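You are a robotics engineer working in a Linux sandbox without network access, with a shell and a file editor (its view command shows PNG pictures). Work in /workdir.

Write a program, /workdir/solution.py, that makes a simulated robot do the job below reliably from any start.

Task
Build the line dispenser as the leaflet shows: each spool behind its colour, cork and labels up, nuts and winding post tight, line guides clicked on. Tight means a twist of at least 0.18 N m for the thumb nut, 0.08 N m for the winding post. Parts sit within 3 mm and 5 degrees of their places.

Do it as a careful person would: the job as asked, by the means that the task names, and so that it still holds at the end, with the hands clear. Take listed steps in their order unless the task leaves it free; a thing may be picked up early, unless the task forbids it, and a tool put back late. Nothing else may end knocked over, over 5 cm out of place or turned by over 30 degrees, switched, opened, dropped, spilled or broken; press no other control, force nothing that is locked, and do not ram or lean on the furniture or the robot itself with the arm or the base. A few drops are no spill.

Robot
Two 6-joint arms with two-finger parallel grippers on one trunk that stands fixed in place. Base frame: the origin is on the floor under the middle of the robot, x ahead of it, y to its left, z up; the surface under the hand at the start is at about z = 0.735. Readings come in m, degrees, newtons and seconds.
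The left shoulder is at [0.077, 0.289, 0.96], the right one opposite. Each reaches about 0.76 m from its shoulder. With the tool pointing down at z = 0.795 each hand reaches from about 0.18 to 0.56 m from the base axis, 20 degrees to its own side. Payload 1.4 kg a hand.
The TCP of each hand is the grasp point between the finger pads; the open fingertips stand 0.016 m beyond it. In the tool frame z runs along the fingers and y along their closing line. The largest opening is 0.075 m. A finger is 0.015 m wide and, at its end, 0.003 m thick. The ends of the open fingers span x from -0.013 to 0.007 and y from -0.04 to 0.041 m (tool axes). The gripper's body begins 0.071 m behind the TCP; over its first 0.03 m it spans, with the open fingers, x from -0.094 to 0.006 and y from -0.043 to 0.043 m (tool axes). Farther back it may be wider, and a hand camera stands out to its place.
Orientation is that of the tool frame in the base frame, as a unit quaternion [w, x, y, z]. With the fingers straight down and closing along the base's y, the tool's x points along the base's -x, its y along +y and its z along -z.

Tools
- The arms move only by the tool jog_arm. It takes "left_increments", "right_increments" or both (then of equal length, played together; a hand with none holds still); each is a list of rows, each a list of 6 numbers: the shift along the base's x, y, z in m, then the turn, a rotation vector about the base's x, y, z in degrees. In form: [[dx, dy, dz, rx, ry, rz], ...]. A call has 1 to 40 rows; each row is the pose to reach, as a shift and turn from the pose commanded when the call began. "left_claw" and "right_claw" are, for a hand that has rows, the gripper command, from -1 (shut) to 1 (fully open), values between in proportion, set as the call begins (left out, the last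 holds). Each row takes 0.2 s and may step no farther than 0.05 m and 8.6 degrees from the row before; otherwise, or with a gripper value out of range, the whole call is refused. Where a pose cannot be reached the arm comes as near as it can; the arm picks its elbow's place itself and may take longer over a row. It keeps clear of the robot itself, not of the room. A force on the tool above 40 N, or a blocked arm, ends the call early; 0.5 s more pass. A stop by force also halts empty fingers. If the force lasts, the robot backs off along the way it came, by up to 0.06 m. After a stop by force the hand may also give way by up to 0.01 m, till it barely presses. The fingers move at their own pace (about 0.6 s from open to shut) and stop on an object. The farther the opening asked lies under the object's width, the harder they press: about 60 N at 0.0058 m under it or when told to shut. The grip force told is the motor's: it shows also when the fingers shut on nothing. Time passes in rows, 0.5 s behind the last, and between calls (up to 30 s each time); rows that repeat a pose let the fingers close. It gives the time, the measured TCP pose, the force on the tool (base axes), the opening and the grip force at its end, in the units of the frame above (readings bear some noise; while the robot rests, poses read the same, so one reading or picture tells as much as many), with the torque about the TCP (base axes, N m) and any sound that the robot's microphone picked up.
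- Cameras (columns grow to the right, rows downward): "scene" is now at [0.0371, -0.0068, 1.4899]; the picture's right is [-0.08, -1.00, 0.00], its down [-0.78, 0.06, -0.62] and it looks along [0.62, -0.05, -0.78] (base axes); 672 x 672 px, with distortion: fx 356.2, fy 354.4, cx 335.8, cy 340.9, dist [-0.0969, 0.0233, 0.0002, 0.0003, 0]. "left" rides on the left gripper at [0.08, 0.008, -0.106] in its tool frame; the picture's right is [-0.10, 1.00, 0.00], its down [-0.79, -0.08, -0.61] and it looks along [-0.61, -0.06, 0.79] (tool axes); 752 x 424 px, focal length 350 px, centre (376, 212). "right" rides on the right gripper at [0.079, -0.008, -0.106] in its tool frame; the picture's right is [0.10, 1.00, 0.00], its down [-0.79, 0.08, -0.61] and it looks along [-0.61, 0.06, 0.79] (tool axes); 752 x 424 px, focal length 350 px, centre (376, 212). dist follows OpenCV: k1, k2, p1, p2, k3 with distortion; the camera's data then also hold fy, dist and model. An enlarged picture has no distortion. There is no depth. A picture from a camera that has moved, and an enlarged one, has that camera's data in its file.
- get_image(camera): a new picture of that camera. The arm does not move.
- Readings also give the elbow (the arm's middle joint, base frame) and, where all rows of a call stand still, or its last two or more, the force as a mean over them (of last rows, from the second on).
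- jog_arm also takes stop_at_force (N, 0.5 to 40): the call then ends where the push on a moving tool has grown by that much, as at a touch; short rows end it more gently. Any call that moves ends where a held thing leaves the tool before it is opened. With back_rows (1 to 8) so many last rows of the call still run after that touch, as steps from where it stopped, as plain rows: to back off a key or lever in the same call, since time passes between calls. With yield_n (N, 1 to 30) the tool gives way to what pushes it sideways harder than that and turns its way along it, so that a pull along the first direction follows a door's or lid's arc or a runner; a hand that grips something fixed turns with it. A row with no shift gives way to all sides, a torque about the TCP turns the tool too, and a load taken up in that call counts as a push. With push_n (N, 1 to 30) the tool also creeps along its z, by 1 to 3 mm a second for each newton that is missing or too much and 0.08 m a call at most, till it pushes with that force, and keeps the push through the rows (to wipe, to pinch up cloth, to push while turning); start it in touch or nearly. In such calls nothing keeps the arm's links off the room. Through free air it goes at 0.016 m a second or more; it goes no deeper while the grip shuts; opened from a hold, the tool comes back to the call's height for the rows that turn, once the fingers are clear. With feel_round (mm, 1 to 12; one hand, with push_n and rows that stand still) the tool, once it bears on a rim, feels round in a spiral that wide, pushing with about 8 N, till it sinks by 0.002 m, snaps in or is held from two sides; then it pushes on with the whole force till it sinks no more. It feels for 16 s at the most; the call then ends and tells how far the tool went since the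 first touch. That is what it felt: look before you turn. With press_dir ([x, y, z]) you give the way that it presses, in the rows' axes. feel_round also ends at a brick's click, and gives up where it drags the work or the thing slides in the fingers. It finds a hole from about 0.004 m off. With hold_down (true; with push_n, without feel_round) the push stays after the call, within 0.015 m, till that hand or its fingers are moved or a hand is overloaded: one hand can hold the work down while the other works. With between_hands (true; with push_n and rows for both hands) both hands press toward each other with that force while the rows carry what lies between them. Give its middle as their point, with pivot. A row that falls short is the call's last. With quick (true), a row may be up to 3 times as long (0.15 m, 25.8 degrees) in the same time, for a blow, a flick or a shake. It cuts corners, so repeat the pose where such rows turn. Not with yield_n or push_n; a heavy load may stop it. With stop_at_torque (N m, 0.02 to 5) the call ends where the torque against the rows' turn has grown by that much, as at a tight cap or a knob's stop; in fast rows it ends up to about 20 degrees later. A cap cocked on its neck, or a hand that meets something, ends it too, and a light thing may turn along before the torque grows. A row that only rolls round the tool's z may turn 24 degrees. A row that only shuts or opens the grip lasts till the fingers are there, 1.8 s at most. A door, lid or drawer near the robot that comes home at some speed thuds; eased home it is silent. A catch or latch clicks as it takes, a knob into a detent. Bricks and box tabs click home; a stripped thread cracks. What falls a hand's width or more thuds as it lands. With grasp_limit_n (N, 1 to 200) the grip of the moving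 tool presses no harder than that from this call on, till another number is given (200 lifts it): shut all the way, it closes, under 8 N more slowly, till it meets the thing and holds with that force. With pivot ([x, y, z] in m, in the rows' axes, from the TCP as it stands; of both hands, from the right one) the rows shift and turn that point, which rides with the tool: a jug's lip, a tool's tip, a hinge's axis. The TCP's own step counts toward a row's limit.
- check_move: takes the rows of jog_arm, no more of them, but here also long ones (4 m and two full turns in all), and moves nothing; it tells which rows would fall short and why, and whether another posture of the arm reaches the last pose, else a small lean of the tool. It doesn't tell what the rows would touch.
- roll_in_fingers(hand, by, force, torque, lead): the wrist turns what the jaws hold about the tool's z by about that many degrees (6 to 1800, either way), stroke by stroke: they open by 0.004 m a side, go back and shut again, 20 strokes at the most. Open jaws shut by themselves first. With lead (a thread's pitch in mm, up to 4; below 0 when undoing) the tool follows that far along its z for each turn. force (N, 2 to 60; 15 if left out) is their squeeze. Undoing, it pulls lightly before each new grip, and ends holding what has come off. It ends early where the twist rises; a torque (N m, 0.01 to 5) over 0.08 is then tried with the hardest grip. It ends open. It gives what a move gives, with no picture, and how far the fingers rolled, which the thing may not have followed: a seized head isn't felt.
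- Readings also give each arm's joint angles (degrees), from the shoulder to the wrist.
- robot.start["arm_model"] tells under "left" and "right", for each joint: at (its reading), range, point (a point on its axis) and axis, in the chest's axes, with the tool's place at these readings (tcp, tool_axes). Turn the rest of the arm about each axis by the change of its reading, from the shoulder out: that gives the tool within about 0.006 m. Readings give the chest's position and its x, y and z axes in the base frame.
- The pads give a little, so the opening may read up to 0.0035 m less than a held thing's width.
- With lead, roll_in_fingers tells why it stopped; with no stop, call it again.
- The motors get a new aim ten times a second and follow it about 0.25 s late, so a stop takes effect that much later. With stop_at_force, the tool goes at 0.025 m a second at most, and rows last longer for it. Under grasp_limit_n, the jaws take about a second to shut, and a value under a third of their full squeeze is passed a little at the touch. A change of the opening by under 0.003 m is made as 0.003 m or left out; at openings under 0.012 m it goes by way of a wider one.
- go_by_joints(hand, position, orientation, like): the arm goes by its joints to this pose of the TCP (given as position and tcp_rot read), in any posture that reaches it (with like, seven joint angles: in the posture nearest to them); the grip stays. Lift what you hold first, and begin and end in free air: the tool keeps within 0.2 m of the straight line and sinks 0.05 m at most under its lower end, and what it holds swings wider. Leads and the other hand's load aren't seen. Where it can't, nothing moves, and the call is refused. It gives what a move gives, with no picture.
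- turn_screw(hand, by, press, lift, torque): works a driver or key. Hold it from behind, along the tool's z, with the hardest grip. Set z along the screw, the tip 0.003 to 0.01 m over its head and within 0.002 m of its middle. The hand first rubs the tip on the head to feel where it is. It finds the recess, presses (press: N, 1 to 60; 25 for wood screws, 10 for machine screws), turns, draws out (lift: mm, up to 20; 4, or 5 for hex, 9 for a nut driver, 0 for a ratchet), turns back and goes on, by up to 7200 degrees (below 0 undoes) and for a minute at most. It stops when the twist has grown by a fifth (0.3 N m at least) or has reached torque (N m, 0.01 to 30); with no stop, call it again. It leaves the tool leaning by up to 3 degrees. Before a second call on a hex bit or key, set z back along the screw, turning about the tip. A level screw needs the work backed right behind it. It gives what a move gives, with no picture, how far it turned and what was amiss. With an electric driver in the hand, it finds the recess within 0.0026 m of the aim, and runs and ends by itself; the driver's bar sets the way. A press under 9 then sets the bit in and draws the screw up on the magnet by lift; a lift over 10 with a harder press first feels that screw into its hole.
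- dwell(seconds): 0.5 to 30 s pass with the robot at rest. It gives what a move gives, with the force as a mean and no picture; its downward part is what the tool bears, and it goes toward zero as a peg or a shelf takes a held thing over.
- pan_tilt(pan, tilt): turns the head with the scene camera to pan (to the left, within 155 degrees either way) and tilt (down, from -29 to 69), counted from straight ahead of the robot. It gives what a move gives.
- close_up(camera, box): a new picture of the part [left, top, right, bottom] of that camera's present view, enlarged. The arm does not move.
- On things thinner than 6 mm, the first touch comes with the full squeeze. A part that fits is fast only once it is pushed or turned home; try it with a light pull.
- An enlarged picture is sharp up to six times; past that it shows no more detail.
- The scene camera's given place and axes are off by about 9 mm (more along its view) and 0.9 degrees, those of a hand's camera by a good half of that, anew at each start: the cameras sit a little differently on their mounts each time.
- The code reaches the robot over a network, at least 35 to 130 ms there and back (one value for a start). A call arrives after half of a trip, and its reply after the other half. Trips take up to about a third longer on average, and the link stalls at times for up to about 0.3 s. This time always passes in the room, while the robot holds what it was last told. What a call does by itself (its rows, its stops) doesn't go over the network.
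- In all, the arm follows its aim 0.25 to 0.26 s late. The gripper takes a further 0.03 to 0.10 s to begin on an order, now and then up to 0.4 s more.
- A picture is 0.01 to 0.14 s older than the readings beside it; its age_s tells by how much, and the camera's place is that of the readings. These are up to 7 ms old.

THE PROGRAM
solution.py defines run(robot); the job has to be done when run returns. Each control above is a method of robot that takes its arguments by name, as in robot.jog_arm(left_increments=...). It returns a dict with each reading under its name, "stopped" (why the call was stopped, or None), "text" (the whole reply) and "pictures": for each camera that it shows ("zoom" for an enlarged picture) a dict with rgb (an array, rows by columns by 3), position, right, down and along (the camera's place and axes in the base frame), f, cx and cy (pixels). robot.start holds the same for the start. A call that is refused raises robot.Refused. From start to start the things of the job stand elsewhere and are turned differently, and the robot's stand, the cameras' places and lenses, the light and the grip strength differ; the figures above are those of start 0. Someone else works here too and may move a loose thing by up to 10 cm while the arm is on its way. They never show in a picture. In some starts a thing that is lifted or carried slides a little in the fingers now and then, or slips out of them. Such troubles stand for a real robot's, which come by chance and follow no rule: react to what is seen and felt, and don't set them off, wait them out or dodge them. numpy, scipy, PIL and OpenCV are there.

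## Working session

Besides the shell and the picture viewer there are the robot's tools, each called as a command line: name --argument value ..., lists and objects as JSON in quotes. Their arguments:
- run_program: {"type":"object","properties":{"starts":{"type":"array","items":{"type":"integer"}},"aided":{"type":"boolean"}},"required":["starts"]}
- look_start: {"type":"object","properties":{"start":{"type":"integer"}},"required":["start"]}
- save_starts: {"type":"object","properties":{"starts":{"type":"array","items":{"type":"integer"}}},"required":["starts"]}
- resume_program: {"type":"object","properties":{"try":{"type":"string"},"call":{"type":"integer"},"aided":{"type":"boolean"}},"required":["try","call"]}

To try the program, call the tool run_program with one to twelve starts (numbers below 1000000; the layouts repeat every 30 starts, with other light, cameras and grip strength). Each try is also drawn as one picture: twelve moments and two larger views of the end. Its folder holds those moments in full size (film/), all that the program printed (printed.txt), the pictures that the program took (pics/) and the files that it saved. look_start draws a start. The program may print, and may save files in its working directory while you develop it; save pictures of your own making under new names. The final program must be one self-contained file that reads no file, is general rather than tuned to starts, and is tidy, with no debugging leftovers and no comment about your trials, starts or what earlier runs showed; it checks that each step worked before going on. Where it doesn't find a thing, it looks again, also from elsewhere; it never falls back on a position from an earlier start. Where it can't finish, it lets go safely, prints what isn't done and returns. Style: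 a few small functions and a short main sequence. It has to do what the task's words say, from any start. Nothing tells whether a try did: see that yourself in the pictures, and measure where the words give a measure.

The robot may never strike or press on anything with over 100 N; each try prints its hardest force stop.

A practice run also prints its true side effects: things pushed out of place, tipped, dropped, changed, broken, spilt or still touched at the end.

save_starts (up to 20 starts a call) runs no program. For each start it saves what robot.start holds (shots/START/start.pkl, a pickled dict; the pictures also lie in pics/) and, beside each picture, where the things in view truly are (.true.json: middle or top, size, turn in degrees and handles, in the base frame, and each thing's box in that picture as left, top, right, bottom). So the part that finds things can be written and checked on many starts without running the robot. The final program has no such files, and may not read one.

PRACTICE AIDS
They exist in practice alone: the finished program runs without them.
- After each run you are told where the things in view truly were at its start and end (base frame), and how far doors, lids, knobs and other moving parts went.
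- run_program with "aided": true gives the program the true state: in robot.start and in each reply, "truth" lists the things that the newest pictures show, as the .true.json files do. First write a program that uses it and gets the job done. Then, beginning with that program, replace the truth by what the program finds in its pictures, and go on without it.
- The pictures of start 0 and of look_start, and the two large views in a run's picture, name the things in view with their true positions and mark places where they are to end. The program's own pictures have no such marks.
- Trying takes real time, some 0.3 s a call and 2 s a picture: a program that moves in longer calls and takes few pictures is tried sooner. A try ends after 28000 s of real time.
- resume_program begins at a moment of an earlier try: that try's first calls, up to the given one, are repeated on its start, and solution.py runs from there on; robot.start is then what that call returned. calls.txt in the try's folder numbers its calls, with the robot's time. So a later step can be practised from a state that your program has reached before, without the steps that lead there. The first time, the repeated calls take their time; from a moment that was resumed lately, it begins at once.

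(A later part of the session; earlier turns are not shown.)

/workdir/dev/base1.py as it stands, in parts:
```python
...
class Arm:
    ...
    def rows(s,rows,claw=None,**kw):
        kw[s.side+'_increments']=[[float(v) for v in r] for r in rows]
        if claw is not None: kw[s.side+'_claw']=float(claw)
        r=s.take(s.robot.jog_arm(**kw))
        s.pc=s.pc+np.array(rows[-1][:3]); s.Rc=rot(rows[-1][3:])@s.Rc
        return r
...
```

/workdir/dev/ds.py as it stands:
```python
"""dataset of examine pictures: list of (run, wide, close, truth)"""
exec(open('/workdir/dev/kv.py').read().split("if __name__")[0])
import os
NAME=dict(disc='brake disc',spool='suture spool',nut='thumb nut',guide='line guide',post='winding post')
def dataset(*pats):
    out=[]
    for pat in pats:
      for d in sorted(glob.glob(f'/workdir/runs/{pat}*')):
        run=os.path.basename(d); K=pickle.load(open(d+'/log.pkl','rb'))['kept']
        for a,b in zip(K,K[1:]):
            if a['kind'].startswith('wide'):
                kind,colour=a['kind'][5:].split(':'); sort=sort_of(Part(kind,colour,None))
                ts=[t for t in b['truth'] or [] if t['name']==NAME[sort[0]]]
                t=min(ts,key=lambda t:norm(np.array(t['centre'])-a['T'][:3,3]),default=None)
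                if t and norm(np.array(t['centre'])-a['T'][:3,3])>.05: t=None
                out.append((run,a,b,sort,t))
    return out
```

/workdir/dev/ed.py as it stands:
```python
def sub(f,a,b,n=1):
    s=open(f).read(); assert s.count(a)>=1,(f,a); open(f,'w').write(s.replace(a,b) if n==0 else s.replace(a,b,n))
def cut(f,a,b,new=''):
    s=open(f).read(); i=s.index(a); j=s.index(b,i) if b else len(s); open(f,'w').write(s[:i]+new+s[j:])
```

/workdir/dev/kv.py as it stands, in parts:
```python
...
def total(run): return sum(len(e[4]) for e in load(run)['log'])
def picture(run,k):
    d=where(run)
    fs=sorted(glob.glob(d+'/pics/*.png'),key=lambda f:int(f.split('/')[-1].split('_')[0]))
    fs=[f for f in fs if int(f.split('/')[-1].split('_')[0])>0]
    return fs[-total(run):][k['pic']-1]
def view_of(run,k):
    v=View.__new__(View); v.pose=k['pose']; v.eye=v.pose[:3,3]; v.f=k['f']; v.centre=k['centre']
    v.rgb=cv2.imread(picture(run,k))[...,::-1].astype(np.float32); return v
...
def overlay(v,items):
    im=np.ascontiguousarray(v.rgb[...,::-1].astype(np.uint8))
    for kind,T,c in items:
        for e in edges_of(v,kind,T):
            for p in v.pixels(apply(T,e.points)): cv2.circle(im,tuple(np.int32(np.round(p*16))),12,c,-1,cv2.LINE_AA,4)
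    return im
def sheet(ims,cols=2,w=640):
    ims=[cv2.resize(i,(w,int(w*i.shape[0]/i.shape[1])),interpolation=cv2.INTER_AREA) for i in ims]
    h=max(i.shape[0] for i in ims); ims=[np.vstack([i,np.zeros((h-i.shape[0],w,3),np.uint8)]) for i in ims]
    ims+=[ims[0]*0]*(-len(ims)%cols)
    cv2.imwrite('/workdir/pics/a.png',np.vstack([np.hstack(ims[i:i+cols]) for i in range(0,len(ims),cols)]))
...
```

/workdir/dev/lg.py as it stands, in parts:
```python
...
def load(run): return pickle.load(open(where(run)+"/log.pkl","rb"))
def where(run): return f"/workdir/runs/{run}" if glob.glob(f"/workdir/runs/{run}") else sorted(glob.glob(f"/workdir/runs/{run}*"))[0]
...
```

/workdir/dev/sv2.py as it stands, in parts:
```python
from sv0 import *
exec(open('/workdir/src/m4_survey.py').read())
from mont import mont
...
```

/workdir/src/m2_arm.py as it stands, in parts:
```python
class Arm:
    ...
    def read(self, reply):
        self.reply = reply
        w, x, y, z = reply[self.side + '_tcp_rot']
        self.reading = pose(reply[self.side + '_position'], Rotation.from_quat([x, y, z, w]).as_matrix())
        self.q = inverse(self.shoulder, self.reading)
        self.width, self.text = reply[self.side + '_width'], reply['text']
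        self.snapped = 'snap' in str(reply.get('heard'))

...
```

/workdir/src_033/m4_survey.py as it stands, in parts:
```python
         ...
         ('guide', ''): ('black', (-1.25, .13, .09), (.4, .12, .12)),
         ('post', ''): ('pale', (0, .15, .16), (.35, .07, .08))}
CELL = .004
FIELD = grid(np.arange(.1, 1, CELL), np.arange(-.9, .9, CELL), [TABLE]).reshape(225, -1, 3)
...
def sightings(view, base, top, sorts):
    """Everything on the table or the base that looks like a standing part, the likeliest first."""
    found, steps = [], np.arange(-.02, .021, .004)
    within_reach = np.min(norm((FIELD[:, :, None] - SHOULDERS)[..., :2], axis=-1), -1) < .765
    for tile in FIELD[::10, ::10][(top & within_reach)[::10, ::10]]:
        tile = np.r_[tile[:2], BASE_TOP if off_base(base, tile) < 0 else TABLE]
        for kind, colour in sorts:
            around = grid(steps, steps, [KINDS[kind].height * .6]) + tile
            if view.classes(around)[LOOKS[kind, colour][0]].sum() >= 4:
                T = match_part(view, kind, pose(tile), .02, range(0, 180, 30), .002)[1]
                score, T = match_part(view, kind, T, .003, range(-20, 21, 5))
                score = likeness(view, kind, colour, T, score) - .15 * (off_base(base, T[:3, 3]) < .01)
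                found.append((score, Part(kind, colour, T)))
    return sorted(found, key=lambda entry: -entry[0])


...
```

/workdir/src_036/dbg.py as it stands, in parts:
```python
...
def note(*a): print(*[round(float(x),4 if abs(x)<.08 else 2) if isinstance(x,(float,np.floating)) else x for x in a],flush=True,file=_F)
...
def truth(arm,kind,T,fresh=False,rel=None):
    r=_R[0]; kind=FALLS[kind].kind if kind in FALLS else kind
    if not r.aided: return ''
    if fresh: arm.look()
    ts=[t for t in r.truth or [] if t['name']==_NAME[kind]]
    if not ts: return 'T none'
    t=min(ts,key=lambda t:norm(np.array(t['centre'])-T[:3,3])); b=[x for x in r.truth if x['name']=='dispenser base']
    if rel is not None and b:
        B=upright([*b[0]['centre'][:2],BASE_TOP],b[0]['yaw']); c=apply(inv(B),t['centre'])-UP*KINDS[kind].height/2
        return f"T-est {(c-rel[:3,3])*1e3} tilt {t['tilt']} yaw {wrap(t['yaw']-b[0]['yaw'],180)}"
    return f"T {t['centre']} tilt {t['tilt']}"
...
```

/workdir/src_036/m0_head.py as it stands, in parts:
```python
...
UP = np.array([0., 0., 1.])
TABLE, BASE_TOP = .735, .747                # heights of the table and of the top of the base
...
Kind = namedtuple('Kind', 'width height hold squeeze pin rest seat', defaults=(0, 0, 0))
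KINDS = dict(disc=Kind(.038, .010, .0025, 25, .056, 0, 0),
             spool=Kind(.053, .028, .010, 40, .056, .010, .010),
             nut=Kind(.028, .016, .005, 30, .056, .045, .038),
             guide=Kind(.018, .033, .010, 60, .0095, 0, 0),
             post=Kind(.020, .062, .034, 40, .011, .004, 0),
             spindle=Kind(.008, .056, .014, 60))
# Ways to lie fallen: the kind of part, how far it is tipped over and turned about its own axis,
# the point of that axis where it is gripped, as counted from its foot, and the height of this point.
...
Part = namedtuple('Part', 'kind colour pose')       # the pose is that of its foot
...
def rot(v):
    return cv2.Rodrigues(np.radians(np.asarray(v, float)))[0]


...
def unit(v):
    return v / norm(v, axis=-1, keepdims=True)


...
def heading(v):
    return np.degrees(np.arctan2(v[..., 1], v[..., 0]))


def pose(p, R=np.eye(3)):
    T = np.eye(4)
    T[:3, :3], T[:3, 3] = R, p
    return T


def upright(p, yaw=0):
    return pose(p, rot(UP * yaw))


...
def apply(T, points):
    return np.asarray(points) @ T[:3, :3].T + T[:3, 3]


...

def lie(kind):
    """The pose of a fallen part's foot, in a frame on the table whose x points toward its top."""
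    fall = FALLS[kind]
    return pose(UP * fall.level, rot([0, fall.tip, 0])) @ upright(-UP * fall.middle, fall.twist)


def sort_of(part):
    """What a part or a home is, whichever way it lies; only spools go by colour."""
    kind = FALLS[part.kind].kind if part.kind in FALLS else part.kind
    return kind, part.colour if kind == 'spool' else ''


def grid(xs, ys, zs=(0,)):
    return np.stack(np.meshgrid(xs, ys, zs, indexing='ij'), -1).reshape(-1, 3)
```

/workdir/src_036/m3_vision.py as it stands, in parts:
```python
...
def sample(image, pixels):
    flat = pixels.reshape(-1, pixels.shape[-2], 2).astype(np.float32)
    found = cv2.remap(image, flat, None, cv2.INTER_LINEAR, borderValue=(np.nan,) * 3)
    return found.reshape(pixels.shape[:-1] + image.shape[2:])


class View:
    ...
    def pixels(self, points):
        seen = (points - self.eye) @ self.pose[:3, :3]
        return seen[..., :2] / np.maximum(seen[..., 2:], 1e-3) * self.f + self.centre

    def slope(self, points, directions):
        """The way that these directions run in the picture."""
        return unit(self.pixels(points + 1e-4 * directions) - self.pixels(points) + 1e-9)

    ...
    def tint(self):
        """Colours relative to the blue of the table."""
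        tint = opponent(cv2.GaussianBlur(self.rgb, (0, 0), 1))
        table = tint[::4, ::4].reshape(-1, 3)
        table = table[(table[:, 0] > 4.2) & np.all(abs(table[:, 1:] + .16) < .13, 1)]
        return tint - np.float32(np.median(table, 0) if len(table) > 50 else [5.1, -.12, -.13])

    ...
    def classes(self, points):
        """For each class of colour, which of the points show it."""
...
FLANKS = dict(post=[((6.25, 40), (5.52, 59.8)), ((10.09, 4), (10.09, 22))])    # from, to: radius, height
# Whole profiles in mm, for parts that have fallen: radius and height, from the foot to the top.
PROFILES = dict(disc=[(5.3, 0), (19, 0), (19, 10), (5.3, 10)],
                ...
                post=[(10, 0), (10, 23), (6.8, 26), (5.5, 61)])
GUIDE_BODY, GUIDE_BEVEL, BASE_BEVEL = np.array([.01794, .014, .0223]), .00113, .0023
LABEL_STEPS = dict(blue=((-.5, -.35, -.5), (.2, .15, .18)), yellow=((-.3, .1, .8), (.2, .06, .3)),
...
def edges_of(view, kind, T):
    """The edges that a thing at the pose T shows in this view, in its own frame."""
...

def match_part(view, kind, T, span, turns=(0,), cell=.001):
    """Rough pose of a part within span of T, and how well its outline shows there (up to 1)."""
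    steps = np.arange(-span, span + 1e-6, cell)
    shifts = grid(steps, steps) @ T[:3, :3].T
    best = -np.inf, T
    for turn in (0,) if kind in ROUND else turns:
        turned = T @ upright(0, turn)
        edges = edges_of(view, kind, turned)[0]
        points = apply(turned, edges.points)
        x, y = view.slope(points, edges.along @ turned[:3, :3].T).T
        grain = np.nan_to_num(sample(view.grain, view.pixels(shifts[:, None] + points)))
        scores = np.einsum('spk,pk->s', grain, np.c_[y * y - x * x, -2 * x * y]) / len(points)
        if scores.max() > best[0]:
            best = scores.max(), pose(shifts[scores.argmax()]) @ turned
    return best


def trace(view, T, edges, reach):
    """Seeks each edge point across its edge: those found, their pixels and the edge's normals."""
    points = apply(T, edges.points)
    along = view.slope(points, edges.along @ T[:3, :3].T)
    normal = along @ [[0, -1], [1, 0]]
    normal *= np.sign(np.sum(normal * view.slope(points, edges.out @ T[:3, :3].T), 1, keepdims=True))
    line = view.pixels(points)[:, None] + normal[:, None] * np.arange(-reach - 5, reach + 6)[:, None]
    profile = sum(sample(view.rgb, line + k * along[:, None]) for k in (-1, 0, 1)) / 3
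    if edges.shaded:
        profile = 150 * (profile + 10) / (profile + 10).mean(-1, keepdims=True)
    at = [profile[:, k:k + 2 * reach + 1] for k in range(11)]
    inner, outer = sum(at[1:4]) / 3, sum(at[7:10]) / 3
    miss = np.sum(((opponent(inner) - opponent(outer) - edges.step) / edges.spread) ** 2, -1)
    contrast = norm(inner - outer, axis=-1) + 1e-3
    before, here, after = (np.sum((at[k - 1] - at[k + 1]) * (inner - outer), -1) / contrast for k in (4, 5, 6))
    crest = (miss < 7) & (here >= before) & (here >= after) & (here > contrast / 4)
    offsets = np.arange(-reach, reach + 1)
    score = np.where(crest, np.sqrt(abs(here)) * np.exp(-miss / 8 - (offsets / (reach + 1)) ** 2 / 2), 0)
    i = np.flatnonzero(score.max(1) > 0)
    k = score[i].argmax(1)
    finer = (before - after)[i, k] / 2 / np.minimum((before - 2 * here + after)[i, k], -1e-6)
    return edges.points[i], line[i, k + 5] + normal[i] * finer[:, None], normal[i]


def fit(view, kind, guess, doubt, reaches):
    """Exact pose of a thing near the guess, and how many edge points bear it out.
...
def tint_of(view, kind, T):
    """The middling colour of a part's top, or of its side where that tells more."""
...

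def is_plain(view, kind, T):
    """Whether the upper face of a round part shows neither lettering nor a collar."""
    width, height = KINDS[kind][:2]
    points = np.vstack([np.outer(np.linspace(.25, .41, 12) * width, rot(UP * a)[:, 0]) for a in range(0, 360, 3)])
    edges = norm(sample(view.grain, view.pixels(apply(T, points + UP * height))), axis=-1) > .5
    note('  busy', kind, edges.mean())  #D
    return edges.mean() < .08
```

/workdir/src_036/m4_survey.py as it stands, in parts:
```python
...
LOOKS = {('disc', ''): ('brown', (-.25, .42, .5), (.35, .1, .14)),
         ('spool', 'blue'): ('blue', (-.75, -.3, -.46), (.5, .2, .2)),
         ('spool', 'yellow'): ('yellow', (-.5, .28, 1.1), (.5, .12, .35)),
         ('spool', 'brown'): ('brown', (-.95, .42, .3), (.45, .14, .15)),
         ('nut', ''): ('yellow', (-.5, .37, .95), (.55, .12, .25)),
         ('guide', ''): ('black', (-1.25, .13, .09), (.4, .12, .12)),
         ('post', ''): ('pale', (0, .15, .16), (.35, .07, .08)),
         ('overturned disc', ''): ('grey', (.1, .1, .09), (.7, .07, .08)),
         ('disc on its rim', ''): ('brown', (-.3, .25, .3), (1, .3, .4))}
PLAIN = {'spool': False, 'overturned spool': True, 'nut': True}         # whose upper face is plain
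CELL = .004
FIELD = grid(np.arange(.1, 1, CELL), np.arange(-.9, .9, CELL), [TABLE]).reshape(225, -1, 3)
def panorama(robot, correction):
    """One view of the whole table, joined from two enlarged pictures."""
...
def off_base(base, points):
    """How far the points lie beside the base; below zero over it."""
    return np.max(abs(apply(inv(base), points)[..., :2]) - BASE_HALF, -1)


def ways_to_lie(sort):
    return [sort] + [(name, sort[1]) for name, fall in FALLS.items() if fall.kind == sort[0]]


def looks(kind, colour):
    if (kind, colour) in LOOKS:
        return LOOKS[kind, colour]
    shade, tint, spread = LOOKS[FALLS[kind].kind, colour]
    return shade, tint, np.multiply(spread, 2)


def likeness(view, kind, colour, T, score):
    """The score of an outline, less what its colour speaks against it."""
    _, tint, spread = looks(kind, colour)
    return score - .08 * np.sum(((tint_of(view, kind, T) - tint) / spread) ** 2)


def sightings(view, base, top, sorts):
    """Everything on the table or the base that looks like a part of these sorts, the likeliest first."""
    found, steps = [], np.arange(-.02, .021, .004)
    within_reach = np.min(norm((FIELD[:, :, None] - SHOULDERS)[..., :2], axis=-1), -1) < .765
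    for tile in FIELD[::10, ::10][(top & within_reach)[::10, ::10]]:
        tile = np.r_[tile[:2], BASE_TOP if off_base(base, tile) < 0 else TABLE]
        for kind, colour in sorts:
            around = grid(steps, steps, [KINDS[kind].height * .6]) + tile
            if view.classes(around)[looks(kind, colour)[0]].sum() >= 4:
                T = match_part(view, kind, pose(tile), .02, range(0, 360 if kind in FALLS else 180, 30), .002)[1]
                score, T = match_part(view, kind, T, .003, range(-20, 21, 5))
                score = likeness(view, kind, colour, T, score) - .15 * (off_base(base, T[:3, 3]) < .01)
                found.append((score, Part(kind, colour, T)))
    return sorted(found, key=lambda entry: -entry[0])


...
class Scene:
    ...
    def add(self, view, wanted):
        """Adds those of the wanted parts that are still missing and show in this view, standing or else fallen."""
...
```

View /workdir/pics/a.png

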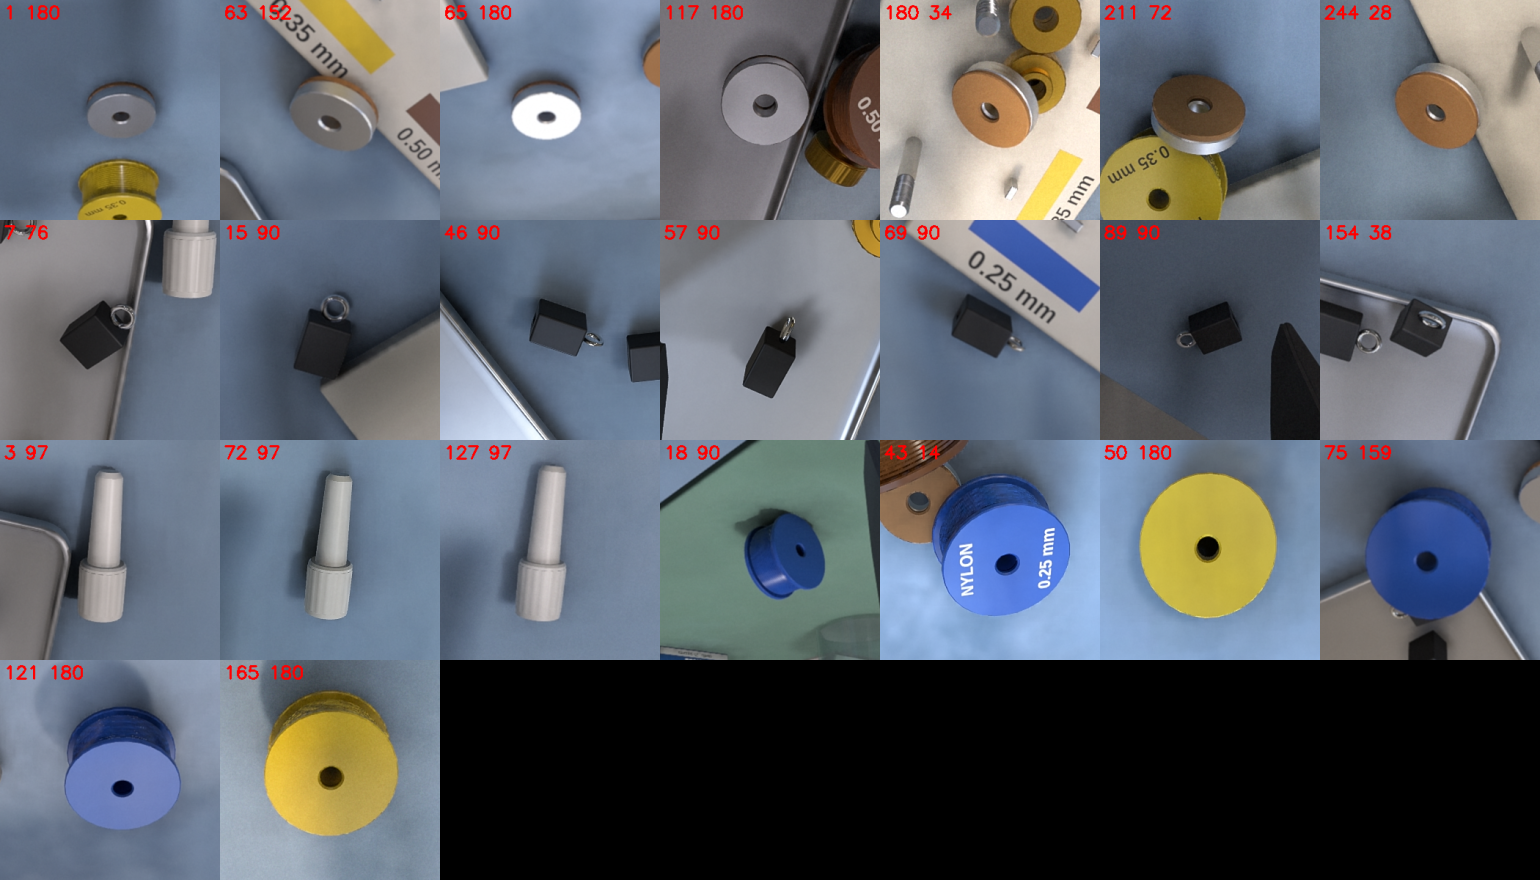

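```bash
cd /workdir/src; python - <<'E'
exec(open('/workdir/dev/ed.py').read())
cut('m0_head.py',"# Ways to lie fallen:","TIGHT =","""# Profiles of the parts in mm: radius and height, from the foot to the top.
PROFILES = dict(disc=[(5.3, 0), (19, 0), (19, 10), (5.3, 10)],
                spool=[(5.3, 0), (26.6, 0), (26.6, 2), (23.5, 2), (23.5, 26), (26.6, 26), (26.6, 28), (5.3, 28)],
                nut=[(5.2, 0), (7.8, 0), (7.8, 5.4), (14, 5.4), (14, 16), (5.2, 16)],
                post=[(10, 0), (10, 23), (6.8, 26), (5.5, 61)],
                guide=[(8, 0), (8, 22)])
# A way to lie fallen: the kind of part, how far it is tipped over and turned about its own axis,
# the point of that axis where it is gripped, as counted from its foot, and the height of this point.
Fall = namedtuple('Fall', 'kind tip twist middle level')
FALLS = {}
ROUND = {'disc', 'spool', 'nut', 'post', 'spindle'}
""")
cut('m3_vision.py',"# Whole profiles in mm","GUIDE_BODY, GUIDE_BEVEL")
sub('m0_head.py',"def lie(kind):",'''def fallen(kind, tip, twist=0):
    """Names a way in which a part may lie, and enters it as a kind of its own."""
    if tip == 0:
        return kind
    name = f'{kind} tipped by {tip} degrees' + (' on its back' if twist else '')
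    middle = dict(disc=.005, spool=.022 if tip <= 110 else .006, nut=.0107, guide=.014, post=.034)[kind]
    radii, heights = np.transpose(PROFILES[kind]) / 1e3
    across, along = radii * np.sin(np.radians(tip)), (heights - middle) * np.cos(np.radians(tip))
    level = np.max(across - along)
    FALLS[name] = Fall(kind, tip, twist, middle, level)
    KINDS[name] = Kind(KINDS[kind].width, level + np.max(across + along), max(.0025, level - .008), KINDS[kind].squeeze)
    if tip == 180:
        ROUND.add(name)
    return name


def lie(kind):''')
sub('m0_head.py','''    """The pose of a fallen part's foot, in a frame on the table whose x points toward its top."""
    fall = FALLS[kind]
''','''    """The pose of a part's foot, in a frame on the table whose x points the way that it has fallen."""
    if kind not in FALLS:
        return np.eye(4)
    fall = FALLS[kind]
''')
E
cat > /workdir/dev/c1.py <<'E'
"""c1.py kinds [step] : coarse search + refinement, cached"""
exec(open('/workdir/dev/ds.py').read())
import time
from multiprocessing import Pool
def ways(kind):
    return [fallen(kind,tip,twist) for tip in range(0,181 if kind not in('guide','post') else 121,10) for twist in ((0,90) if kind=='guide' and tip else (0,))]
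def work(e):
    i,(run,a,b,sort,t)=e; t0=time.time()
    wide,close=view_of(run,a),view_of(run,b); C=[]
    for kind in ways(sort[0]):
        tip=FALLS[kind].tip if kind in FALLS else 0
        step=int(min(45,10/max(.01,np.sin(np.radians(tip))))) if sort[0]!='guide' else 15
        for sector in (0,) if kind in ROUND else (0,120,240):
            s,T=match_part(wide,kind,a['T'],.021,range(sector,sector+120,step),.0015); C.append((s,kind,T))
    C.sort(key=lambda c:-c[0]); out=[]
    for s,kind,T in C[:24]:
        T=match_part(close,kind,T,.003,range(-6,7,3),.0006)[1]
        T,n=fit(close,kind,T,[.003,.003,.005,.1,.1,.1],(8,5,3))
        out.append((s,kind,T,n,match_part(close,kind,T,0)[0]))
    return i,out,time.time()-t0
if __name__=='__main__':
    D=dataset('037'); sel=[(i,d) for i,d in enumerate(D) if d[3][0] in sys.argv[1].split(',') and d[4]]
    c=Counter(); S=[]
    for i,d in sel:
        k=(d[3][0],round(d[4]['tilt']/10)); c[k]+=1
        if c[k]<=int(sys.argv[2]): S.append((i,d))
    with Pool(2) as p: R=p.map(work,S,1)
    pickle.dump(R,open(f'/workdir/dev/c1_{sys.argv[1]}.pkl','wb')); print(len(R),np.mean([r[2] for r in R]))
E
cd /workdir/dev; export OMP_NUM_THREADS=1 OPENBLAS_NUM_THREADS=1; time python c1.py nut,disc,spool,guide,post 8
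```

```text
112 5.5923628104584555
real	5m16.959s
user	10m17.464s
sys	0m2.302s
```

```bash
cd /workdir/dev; cat > c2.py <<'E'
exec(open('/workdir/dev/c1.py').read().split("if __name__")[0])
D=dataset('037'); R=pickle.load(open('/workdir/dev/c1_nut,disc,spool,guide,post.pkl','rb'))
for k in NAME: ways(k)
def tipof(kind,T): return np.degrees(np.arccos(np.clip((T@lie(kind))[2,2],-1,1)))
def centre(kind,T): return apply(T@lie(kind),UP*KINDS[sort_of(Part(kind,'',0))[0]].height/2)
def support(v,kind,T):
    e=edges_of(v,kind,T)[0]; P=apply(T,e.points); A=e.along@T[:3,:3].T; x,y=v.slope(P,A).T
    g=np.nan_to_num(sample(v.grain,v.pixels(P[None]))[0]); s=g[:,0]*(y*y-x*x)-2*g[:,1]*x*y
    w=norm(np.cross(A,unit(P-v.eye)),axis=1); return s,w
if __name__=='__main__':
  bad=[]; ims=[]; good=[]
  for i,out,_ in R:
    run,a,b,sort,t=D[i]; v=view_of(run,b)
    sc=[]
    for s0,kind,T,n,s in out:
        sc.append(s)
    j=int(np.argmax(sc)); s0,kind,T,n,s=out[j]; tip=tipof(kind,T)
    sym=sort[0] in('disc','spool')
    err=lambda tip: min(abs(tip-t['tilt']),abs(180-tip-t['tilt'])) if sym else abs(tip-t['tilt'])
    d=norm((centre(kind,T)-t['centre'])[:2]); ok=err(tip)<12 and d<.015
    alt=[(k,round(o[4],2)) for k,o in enumerate(out) if err(tipof(o[1],o[2]))<12 and norm((centre(o[1],o[2])-t['centre'])[:2])<.015]
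    if not ok:
        print(i,sort[0],'true',t['tilt'],'est',round(tip),'d',round(d*1e3),'s',round(s,2),'rank',j,'alt',max(alt,key=lambda a:a[1],default=None))
        im=overlay(v,[(kind,T,(0,255,0))]); x,y=np.int32(np.clip(v.pixels(np.array(t['centre'])),150,np.array(im.shape[1::-1])-150))
        im=im[y-150:y+150,x-150:x+150].copy(); cv2.putText(im,f"{i} {t['tilt']} {tip:.0f}",(5,25),0,.8,(0,0,255),2); ims.append(im)
    else: good.append((sort[0],round(s,2),j))
  for k in NAME: print(k,sorted(g[1] for g in good if g[0]==k)[:30].__repr__().replace('np.float64',''),'ranks',sorted(g[2] for g in good if g[0]==k)[-5:])
  sheet(ims,6,250)
E
python c2.py
```

```text
18 spool true 90 est 120 d 10 s 0.68 rank 0 alt (22, np.float64(0.57))
19 spool true 90 est 120 d 11 s 0.7 rank 0 alt (22, np.float64(0.59))
21 nut true 90 est 31 d 4 s 0.56 rank 4 alt None
32 spool true 0 est 153 d 2 s 0.75 rank 2 alt (13, np.float64(0.63))
35 spool true 90 est 62 d 13 s 0.66 rank 2 alt (0, np.float64(0.65))
38 nut true 165 est 19 d 5 s 0.75 rank 12 alt (1, np.float64(0.72))
49 nut true 180 est 5 d 5 s 0.83 rank 1 alt (11, np.float64(0.77))
disc [(0.63), (0.69), (0.7), (0.72), (0.72), (0.73), (0.74), (0.75), (0.76), (0.76), (0.78), (0.79), (0.8), (0.81), (0.82), (0.82), (0.82), (0.84), (0.85), (0.86), (0.87), (0.88), (0.89), (0.91)] ranks [5, 6, 7, 8, 15]
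spool [(0.69), (0.72), (0.75), (0.76), (0.79), (0.81), (0.81), (0.82), (0.83), (0.84), (0.85), (0.85), (0.86), (0.86), (0.86), (0.87), (0.88), (0.88), (0.89), (0.89), (0.89), (0.9), (0.9), (0.9), (0.9), (0.91), (0.92), (0.94)] ranks [3, 4, 6, 7, 7]
nut [(0.55), (0.58), (0.59), (0.73), (0.74), (0.76), (0.77), (0.77), (0.79), (0.8), (0.8), (0.8), (0.81), (0.82), (0.82), (0.84), (0.86), (0.87), (0.87), (0.87), (0.88), (0.88), (0.89), (0.89), (0.9), (0.91), (0.92)] ranks [10, 13, 14, 14, 19]
guide [(0.71), (0.72), (0.73), (0.73), (0.73), (0.74), (0.75), (0.75), (0.75), (0.76), (0.77), (0.77), (0.78), (0.8), (0.83), (0.85), (0.86), (0.86)] ranks [3, 3, 3, 8, 22]
post [(0.67), (0.68), (0.68), (0.69), (0.69), (0.7), (0.7), (0.7)] ranks [3, 3, 3, 6, 7]
```

View /workdir/pics/a.png

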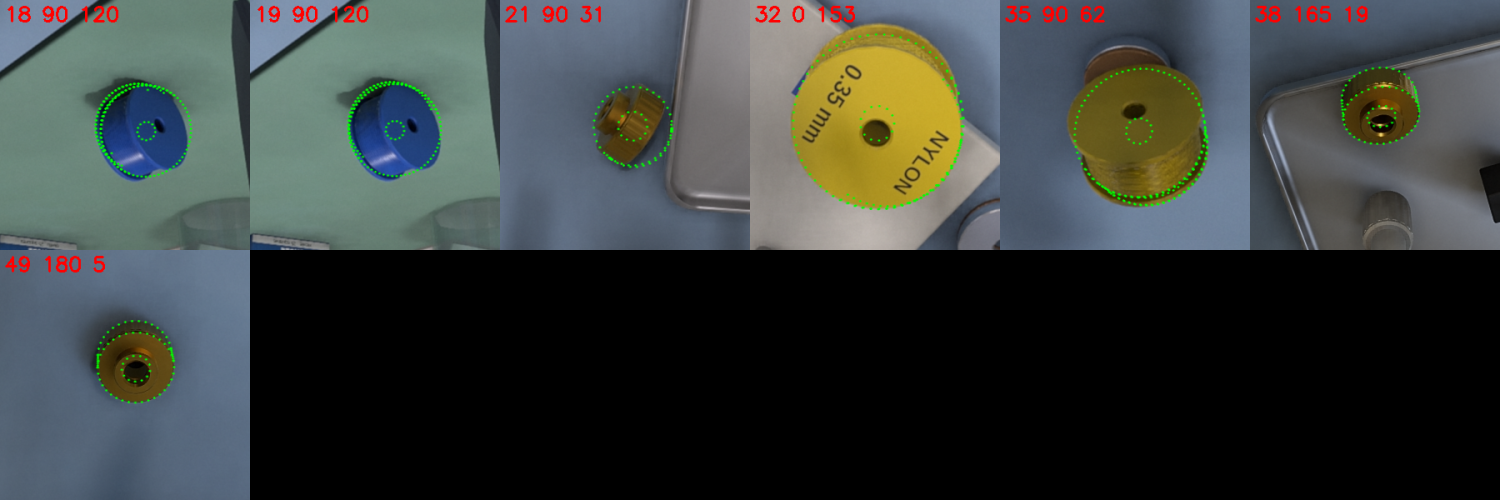

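```bash
cd /workdir/dev; cat > c3.py <<'E'
exec(open('/workdir/dev/c2.py').read().split("if __name__=='__main__':\n  bad")[0])
def feats(v,kind,T):
    e=edges_of(v,kind,T)[0]; P=apply(T,e.points); A=e.along@T[:3,:3].T; px=v.pixels(P); x,y=v.slope(P,A).T
    g=np.nan_to_num(sample(v.grain,px[None])[0]); s=g[:,0]*(y*y-x*x)-2*g[:,1]*x*y
    scale=v.f/norm(P.mean(0)-v.eye)/1e3   # px per mm
    d=norm(px[:,None]-px,axis=-1)/scale
    w=1/np.exp(-(d/2.2)**2/2).sum(1)
    base=sort_of(Part(kind,'',0))[0]; L=apply(inv(lie(kind)),e.points); hole=(norm(L[:,:2],axis=1)<.0056)&(base in('disc','spool','nut'))
    return s,w,hole
F=[]
for i,out,_ in R:
    run,a,b,sort,t=D[i]; v=view_of(run,b); sym=sort[0] in('disc','spool')
    err=lambda tip: min(abs(tip-t['tilt']),abs(180-tip-t['tilt'])) if sym else abs(tip-t['tilt'])
    F.append((i,sort[0],[(feats(v,o[1],o[2]),err(tipof(o[1],o[2]))<12 and norm((centre(o[1],o[2])-t['centre'])[:2])<.015,tipof(o[1],o[2]),o[0]) for o in out]))
pickle.dump(F,open('F.pkl','wb'))
for c in (0,.2,.3,.4,.5,.6):
  for hw in (1,2,3):
    bad=[];marg=[]
    for i,k,C in F:
        sc=np.array([np.sum(w*np.where(h,hw,1)*(s-c)) for (s,w,h),ok,tip,s0 in C]); ok=np.array([x[1] for x in C])
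        if not ok[sc.argmax()]: bad.append(i)
    print(c,hw,bad)
E
python c3.py
```

```text
0 1 [21]
0 2 [21]
0 3 [21, 100]
0.2 1 [21, 32]
0.2 2 [21]
0.2 3 [21]
0.3 1 [21, 32]
0.3 2 [21]
0.3 3 [21]
0.4 1 [21, 32]
0.4 2 [21]
0.4 3 [21]
0.5 1 [21, 32]
0.5 2 [21]
0.5 3 [21]
0.6 1 [18, 19, 21, 32, 38]
0.6 2 [21, 32]
0.6 3 [21]
```

```bash
cd /workdir/dev; cat > c4.py <<'E'
exec(open('/workdir/dev/c2.py').read().split("if __name__=='__main__':\n  bad")[0])
F=pickle.load(open('F.pkl','rb')); rows=[]
for (i,out,_),(_,k,C) in zip(R,F):
    run,a,b,sort,t=D[i]; v=view_of(run,b)
    sc=np.array([np.sum(w*(s-.15)) for (s,w,h),ok,tip,s0 in C]); j=sc.argmax(); _,kind,T,n,s=out[j]; foot=T@lie(kind)
    if k not in('nut','spool','disc'): continue
    W,H=KINDS[k][:2]; eye=apply(inv(foot),v.eye); cos=unit(eye)[2]; tip=tipof(kind,T)
    pts=np.vstack([np.outer(np.linspace(.25,.41,12)*W,rot(UP*a)[:,0]) for a in range(0,360,3)])+UP*H*(cos>0)
    busy=(norm(sample(v.grain,v.pixels(apply(foot,pts))),axis=-1)>.5).mean(); tint=np.median(sample(v.tint,v.pixels(apply(foot,pts))),0)
    right=abs(tip-t['tilt'])<20; top=(cos>0)==right
    other=[x for x,c in zip(sc,C) if abs(c[2]-tip)>35]
    rows.append((k,bool(top) if abs(t['tilt']-90)>10 else None,round(float(busy if k!='disc' else tint[1]+tint[2]),2),round(abs(float(cos)),1),i,round(float(sc[j]/max(other,default=1e-9)),2)))
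for k in ('nut','spool','disc'):
    for top in (True,False,None): print(k,top,[r[2:4] if top is None else r[2] for r in sorted((r for r in rows if r[0]==k and r[1]==top),key=lambda r:r[2])])
print(sorted((r[5],r[4]) for r in rows if r[0]=='nut')[:12])
E
python c4.py
```

```text
nut True [0.0, 0.0, 0.0, 0.0, 0.0, 0.0, 0.0, 0.0, 0.0, 0.0, 0.02, 0.03, 0.03, 0.42]
nut False [0.4, 0.48, 0.59, 0.61, 0.64, 0.66, 0.68, 0.69, 0.69, 0.71]
nut None [(0.26, 0.4), (0.57, 0.5), (0.71, 0.3), (0.78, 0.9), (0.8, 0.0), (0.83, 0.6)]
spool True [0.21, 0.22, 0.23, 0.23, 0.23, 0.23, 0.23, 0.24, 0.25, 0.25, 0.26, 0.27, 0.28, 0.29]
spool False [0.0, 0.0, 0.0, 0.0, 0.0, 0.0, 0.0, 0.0, 0.0, 0.0, 0.0, 0.0]
spool None [(0.0, 0.8), (0.0, 0.8), (0.09, 0.6), (0.15, 0.7), (0.2, 0.4), (0.26, 0.4)]
disc True [0.88, 0.9, 0.93, 0.94, 0.94, 0.94, 0.94, 0.95, 0.95, 0.95, 0.96, 0.96, 1.01, 1.01]
disc False [0.21, 0.24, 0.24, 0.25, 0.25, 0.25, 0.26, 0.26, 0.28, 0.32]
disc None []
[(1.03, 21), (1.05, 38), (1.1, 49), (1.15, 37), (1.17, 60), (1.19, 53), (1.19, 77), (1.2, 61), (1.23, 78), (1.24, 48), (1.29, 52), (1.3, 20)]
```

```bash
cd /workdir/dev; cat > ch.py <<'E'
exec(open('/workdir/dev/ds.py').read())
def panos(run):
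    L=load(run); d=where(run); fs=[f for f in sorted(glob.glob(d+'/pics/*.png'),key=lambda f:int(f.split('/')[-1].split('_')[0])) if int(f.split('/')[-1].split('_')[0])>0][-total(run):]
    i,P,out=0,[],[]
    for n,name,kw,res,p in L['log']:
        i+=len(p)
        if kw.get('camera')=='scene':
            P.append((p['zoom'],fs[i-1],res.get('truth')))
            if len(P)==2: out.append((n,P)); P=[]
    return out
def build(P):
    Q=[dict(p,rgb=cv2.imread(f)[...,::-1].copy()) for p,f,_ in P]
    class R:
        def close_up(s,**k): return dict(pictures=dict(zoom=Q.pop(0)))
    return panorama(R(),np.eye(4)),P[1][2]
if __name__=='__main__':
    ims=[]
    for run,k in (('037_start8',8),('036_start14',6),('036_start8',14)):
        S=panos(run); (a,_),(b,_)=build(S[k][1]),build(S[k+1][1]); print(S[k][0],S[k+1][0],a.rgb.shape,a.f)
        d=norm(b.tint-a.tint,axis=-1); print(np.percentile(d,[50,90,99]))
        ims+=[b.rgb[...,::-1].astype(np.uint8),np.repeat(np.uint8(np.clip(d*600,0,255))[...,None],3,2)]
    sheet(ims,2,760)
E
python ch.py
```

```text
99 115 (672, 1244, 3) 573.4
[0.01 0.03 0.17]
114 120 (672, 1244, 3) 637.6
[0.01 0.01 0.04]
311 329 (672, 1244, 3) 573.4
[0.01 0.02 0.07]
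```

View /workdir/pics/a.png

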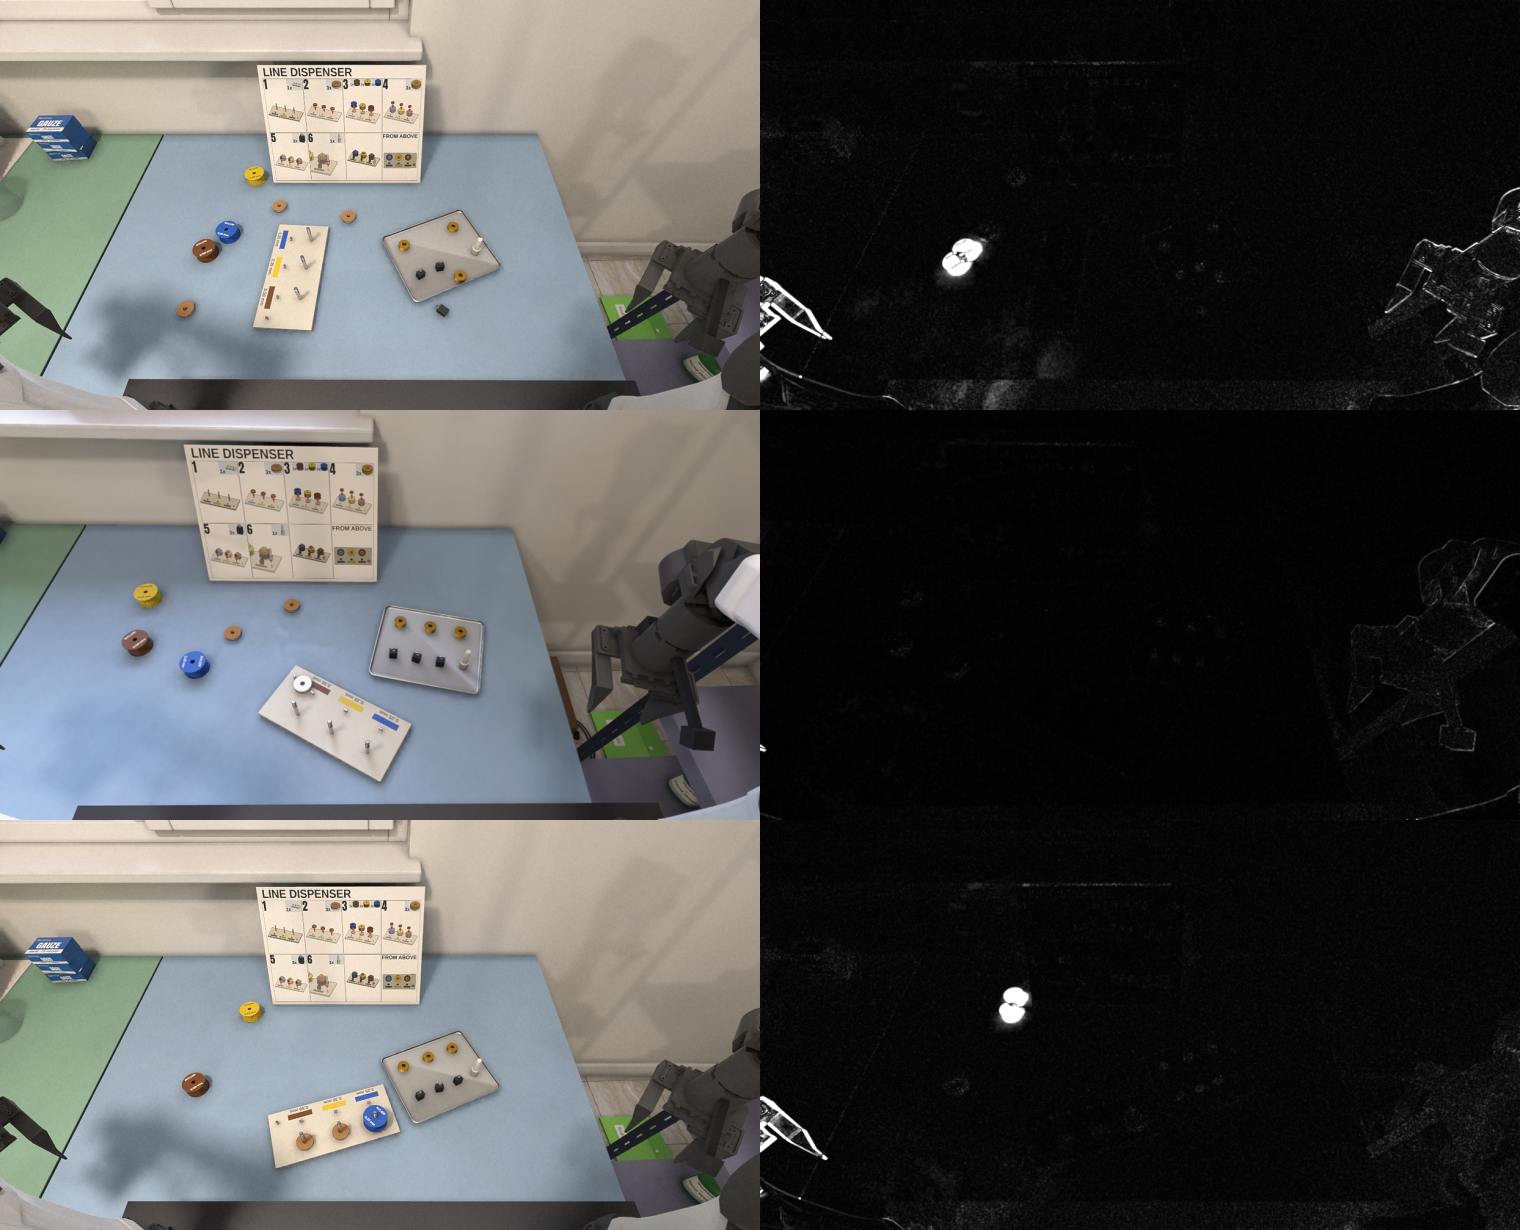

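```bash
cd /workdir/src; python - <<'E'
exec(open('/workdir/dev/ed.py').read())
# ---- vision
cut('m3_vision.py','def match_part(','def trace(','''def agreement(view, kind, T, shifts):
    """The outline of a part at T, and how well each point of it shows (up to 1) after each of these shifts."""
    edges = edges_of(view, kind, T)[0]
    points = apply(T, edges.points)
    x, y = view.slope(points, edges.along @ T[:3, :3].T).T
    grain = np.nan_to_num(sample(view.grain, view.pixels(shifts[:, None] + points)))
    return points, grain[..., 0] * (y * y - x * x) - 2 * grain[..., 1] * x * y


def match_part(view, kind, T, span, turns=(0,), cell=.001):
    """Rough pose of a part within span of T, and how well its outline shows there (up to 1)."""
    steps = np.arange(-span, span + 1e-6, cell)
    shifts = grid(steps, steps) @ T[:3, :3].T
    best = -np.inf, T
    for turn in (0,) if kind in ROUND else turns:
        turned = T @ upright(0, turn)
        scores = agreement(view, kind, turned, shifts)[1].mean(1)
        if scores.max() > best[0]:
            best = scores.max(), pose(shifts[scores.argmax()]) @ turned
    return best


def evidence(view, kind, T):
    """A measure of the length of edges in the view that a part at T accounts for."""
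    points, shown = agreement(view, kind, T, np.zeros((1, 3)))
    rays = unit(points - view.eye) * norm(T[:3, 3] - view.eye)
    crowd = np.exp(-(norm(rays[:, None] - rays, axis=-1) / .0022) ** 2 / 2).sum(1)
    return np.sum((shown[0] - .15) / crowd)


''')
cut('m3_vision.py','def is_plain(',None,'''def shows_top(view, kind, foot):
    """Whether the end of a disc, spool or nut that faces the camera looks like its top."""
    width, height = KINDS[kind][:2]
    end = height - .001 if apply(inv(foot), view.eye)[2] > 0 else .001
    ring = np.vstack([np.outer(np.linspace(.25, .41, 12) * width, rot(UP * a)[:, 0]) for a in range(0, 360, 3)])
    pixels = view.pixels(apply(foot, ring + UP * end))
    edged = np.mean(norm(sample(view.grain, pixels), axis=-1) > .5)
    cork = np.mean(sample(view.tint, pixels)[:, 1:].sum(1) > .58)
    note('  face', kind, edged, cork)  #D
    return dict(disc=cork > .5, spool=edged > .1, nut=edged < .25)[kind]        # cork, lettering, no collar
''')
# ---- head: enter all the falls once
cut('m0_head.py','def fallen(','def lie(','''def fallen(kind, tip, twist=0):
    """The name of a way in which a part may lie, which serves as a kind of its own."""
    return f'{kind} tipped by {tip} degrees' + (' on its back' if twist else '') if tip else kind


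def enter_falls():
    for kind, middle in dict(disc=.005, spool=.022, nut=.0107, guide=.014, post=.034).items():
        radii, heights = np.transpose(PROFILES[kind]) / 1e3
        for tip in [*range(20, 170, 10), 180] if kind in FACED else range(20, 120, 10):
            grip = KINDS[kind].height - middle if kind == 'spool' and tip > 110 else middle     # by the upper flange
            across, along = radii * np.sin(np.radians(tip)), (heights - grip) * np.cos(np.radians(tip))
            level = np.max(across - along)
            for twist in (0, 90) if kind == 'guide' else (0,):
                name = fallen(kind, tip, twist)
                FALLS[name] = Fall(kind, tip, twist, grip, level)
                KINDS[name] = KINDS[kind]._replace(height=level + np.max(across + along), hold=max(.0025, level - .008))


''')
sub('m0_head.py',"""ROUND = {'disc', 'spool', 'nut', 'post', 'spindle'}
""","""FACED = 'disc', 'spool', 'nut'                      # flat parts, which can lie on either face
ROUND = {*FACED, 'post', 'spindle'}
""")
sub('m0_head.py',"""                KINDS[name] = KINDS[kind]._replace(height=level + np.max(across + along), hold=max(.0025, level - .008))
""","""                KINDS[name] = KINDS[kind]._replace(height=level + np.max(across + along), hold=max(.0025, level - .008))
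    ROUND.update(fallen(kind, 180) for kind in FACED)


enter_falls()
""")
# ---- survey
sub('m4_survey.py',"""(.35, .07, .08)),
         ('overturned disc', ''): ('grey', (.1, .1, .09), (.7, .07, .08)),
         ('disc on its rim', ''): ('brown', (-.3, .25, .3), (1, .3, .4))}
PLAIN = {'spool': False, 'overturned spool': True, 'nut': True}         # whose upper face is plain
""","""(.35, .07, .08))}
""")
cut('m4_survey.py','def ways_to_lie(','def sightings(','''def likeness(view, part, score):
    """The score of a part's outline, less what its colour speaks against it."""
    sort = sort_of(part)
    _, tint, spread = LOOKS[sort]
    leeway = 1 if part.kind not in FALLS else 6 if sort[0] == 'disc' else 2        # a disc is steel below
    return score - .08 * np.sum(((tint_of(view, part.kind, part.pose) - tint) / spread / leeway) ** 2)


def how_it_lies(wide, close, sort, place):
    """The part of this sort that two views show near a place, whichever way it lies; or None."""
    rough, found = [], []
    for kind in [sort[0]] + [name for name, fall in FALLS.items() if fall.kind == sort[0]]:
        for sector in (0,) if kind in ROUND else range(0, 360, 96):
            T = match_part(wide, kind, place, .028, range(sector, sector + 96, 12), .002)[1]
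            T = match_part(wide, kind, T, .002, (-4, 0, 4))[1]
            rough.append((evidence(wide, kind, T), kind, T))
    for _, kind, T in sorted(rough, key=lambda entry: -entry[0])[:28]:
        T = match_part(close, kind, T, .003, range(-6, 7, 3), .0006)[1]
        T = fit(close, kind, T, [.003, .003, .005, .1, .1, .1], (8, 5, 3))[0]
        foot, part = T @ lie(kind), Part(kind, sort[1], T)
        score = evidence(close, kind, T) * likeness(close, part, 1) * (1 - norm(T[:2, 2]) / 4)
        faced = unit(apply(inv(foot), close.eye))[2]
        if sort[0] in FACED and shows_top(close, sort[0], foot) != (faced > 0):
            score *= .95 - abs(faced) / 2
        found.append((score, part))
    part = max(found, key=lambda entry: entry[0])[1]
    score = likeness(close, part, match_part(close, part.kind, part.pose, 0)[0])
    note('LIES', part.kind, score, heading(part.pose[:3, 0]))  #D
    return part if score > .45 else None


''')
sub('m4_survey.py',"""            if view.classes(around)[looks(kind, colour)[0]].sum() >= 4:
                T = match_part(view, kind, pose(tile), .02, range(0, 360 if kind in FALLS else 180, 30), .002)[1]
                score, T = match_part(view, kind, T, .003, range(-20, 21, 5))
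                score = likeness(view, kind, colour, T, score) - .15 * (off_base(base, T[:3, 3]) < .01)
                found.append((score, Part(kind, colour, T)))
""","""            if view.classes(around)[LOOKS[kind, colour][0]].sum() >= 4:
                T = match_part(view, kind, pose(tile), .02, range(0, 180, 30), .002)[1]
                score, T = match_part(view, kind, T, .003, range(-20, 21, 5))
                part = Part(kind, colour, T)
                found.append((likeness(view, part, score) - .15 * (off_base(base, T[:3, 3]) < .01), part))
""")
E
cat > /workdir/dev/c5.py <<'E'
"""c5.py RUN kinds N : how_it_lies on the dataset"""
exec(open('/workdir/dev/ds.py').read())
import time
from multiprocessing import Pool
def work(e):
    i,(run,a,b,sort,t)=e; t0=time.time(); wide,close=view_of(run,a),view_of(run,b); P=a['T'].copy(); P[:3,:3]=np.eye(3)
    base=[x for x in b['truth'] if x['name']=='dispenser base']
    if base and off_base(upright([*base[0]['centre'][:2],BASE_TOP],base[0]['yaw']),P[:3,3])<0: P[2,3]=BASE_TOP
    p=how_it_lies(wide,close,sort,P)
    return i,p and tuple(p),p and likeness(close,p,match_part(close,p.kind,p.pose,0)[0]),time.time()-t0
if __name__=='__main__':
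    D=dataset(sys.argv[1]); c=Counter(); S=[]; skip=int(sys.argv[4]) if len(sys.argv)>4 else 0
    for i,d in enumerate(D):
        if d[3][0] not in sys.argv[2].split(','): continue
        k=(d[3][0],d[4] and round(d[4]['tilt']/10)); c[k]+=1
        if skip<c[k]<=int(sys.argv[3]) or (skip and c[k]<=skip and d[4] and d[4]['tilt'] not in(0,180) and k!=('guide',9) and k[0]!='post'): S.append((i,d))
    with Pool(2) as p: R=p.map(work,S,1)
    ims=[]; sc=[]
    for i,p,s,_ in R:
        run,a,b,sort,t=D[i]; p=p and Part(*p); tip=p and (FALLS[p.kind].tip if p.kind in FALLS else 0)
        ok=(not t and not p) or (t and p and abs(tip-t['tilt'])<=16 and norm((apply(p.pose@lie(p.kind),UP*KINDS[sort[0]].height/2)-t['centre'])[:2])<.016)
        if ok and p: sc.append((round(float(s),2),sort[0],t['tilt']))
        if not ok:
            print(i,run,sort,t and t['tilt'],p and p.kind,s); v=view_of(run,b); im=overlay(v,[(p.kind,p.pose,(0,255,0))] if p else [])
            x,y=np.int32(np.clip(v.pixels(np.array(t['centre']) if t else a['T'][:3,3]),150,np.array(im.shape[1::-1])-150)); im=im[y-150:y+150,x-150:x+150].copy(); cv2.putText(im,f"{i} {t and t['tilt']} {tip}",(5,25),0,.8,(0,0,255),2); ims.append(im)
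    print(len(R),'time',np.mean([r[3] for r in R]),'lowest',sorted(sc)[:10])
    if ims: sheet(ims,6,250)
E
cd /workdir/dev; export OMP_NUM_THREADS=1 OPENBLAS_NUM_THREADS=1; time python c5.py 037 nut,disc,spool,guide,post 14 8
```

```text
21 037_start1 ('nut', '') 90 None None
43 037_start12 ('spool', 'brown') 14 None None
44 037_start12 ('spool', 'brown') 14 None None
134 037_start16 ('spool', 'blue') 0 spool tipped by 30 degrees 0.6929385071415476
90 time 10.387130957179599 lowest [(0.45, 'nut', 90), (0.49, 'nut', 0), (0.52, 'nut', 90), (0.55, 'spool', 167), (0.55, 'spool', 180), (0.58, 'post', 97), (0.59, 'guide', 90), (0.6, 'post', 97), (0.61, 'guide', 90), (0.62, 'post', 97)]
real	7m50.209s
user	13m47.081s
sys	1m28.212s
```

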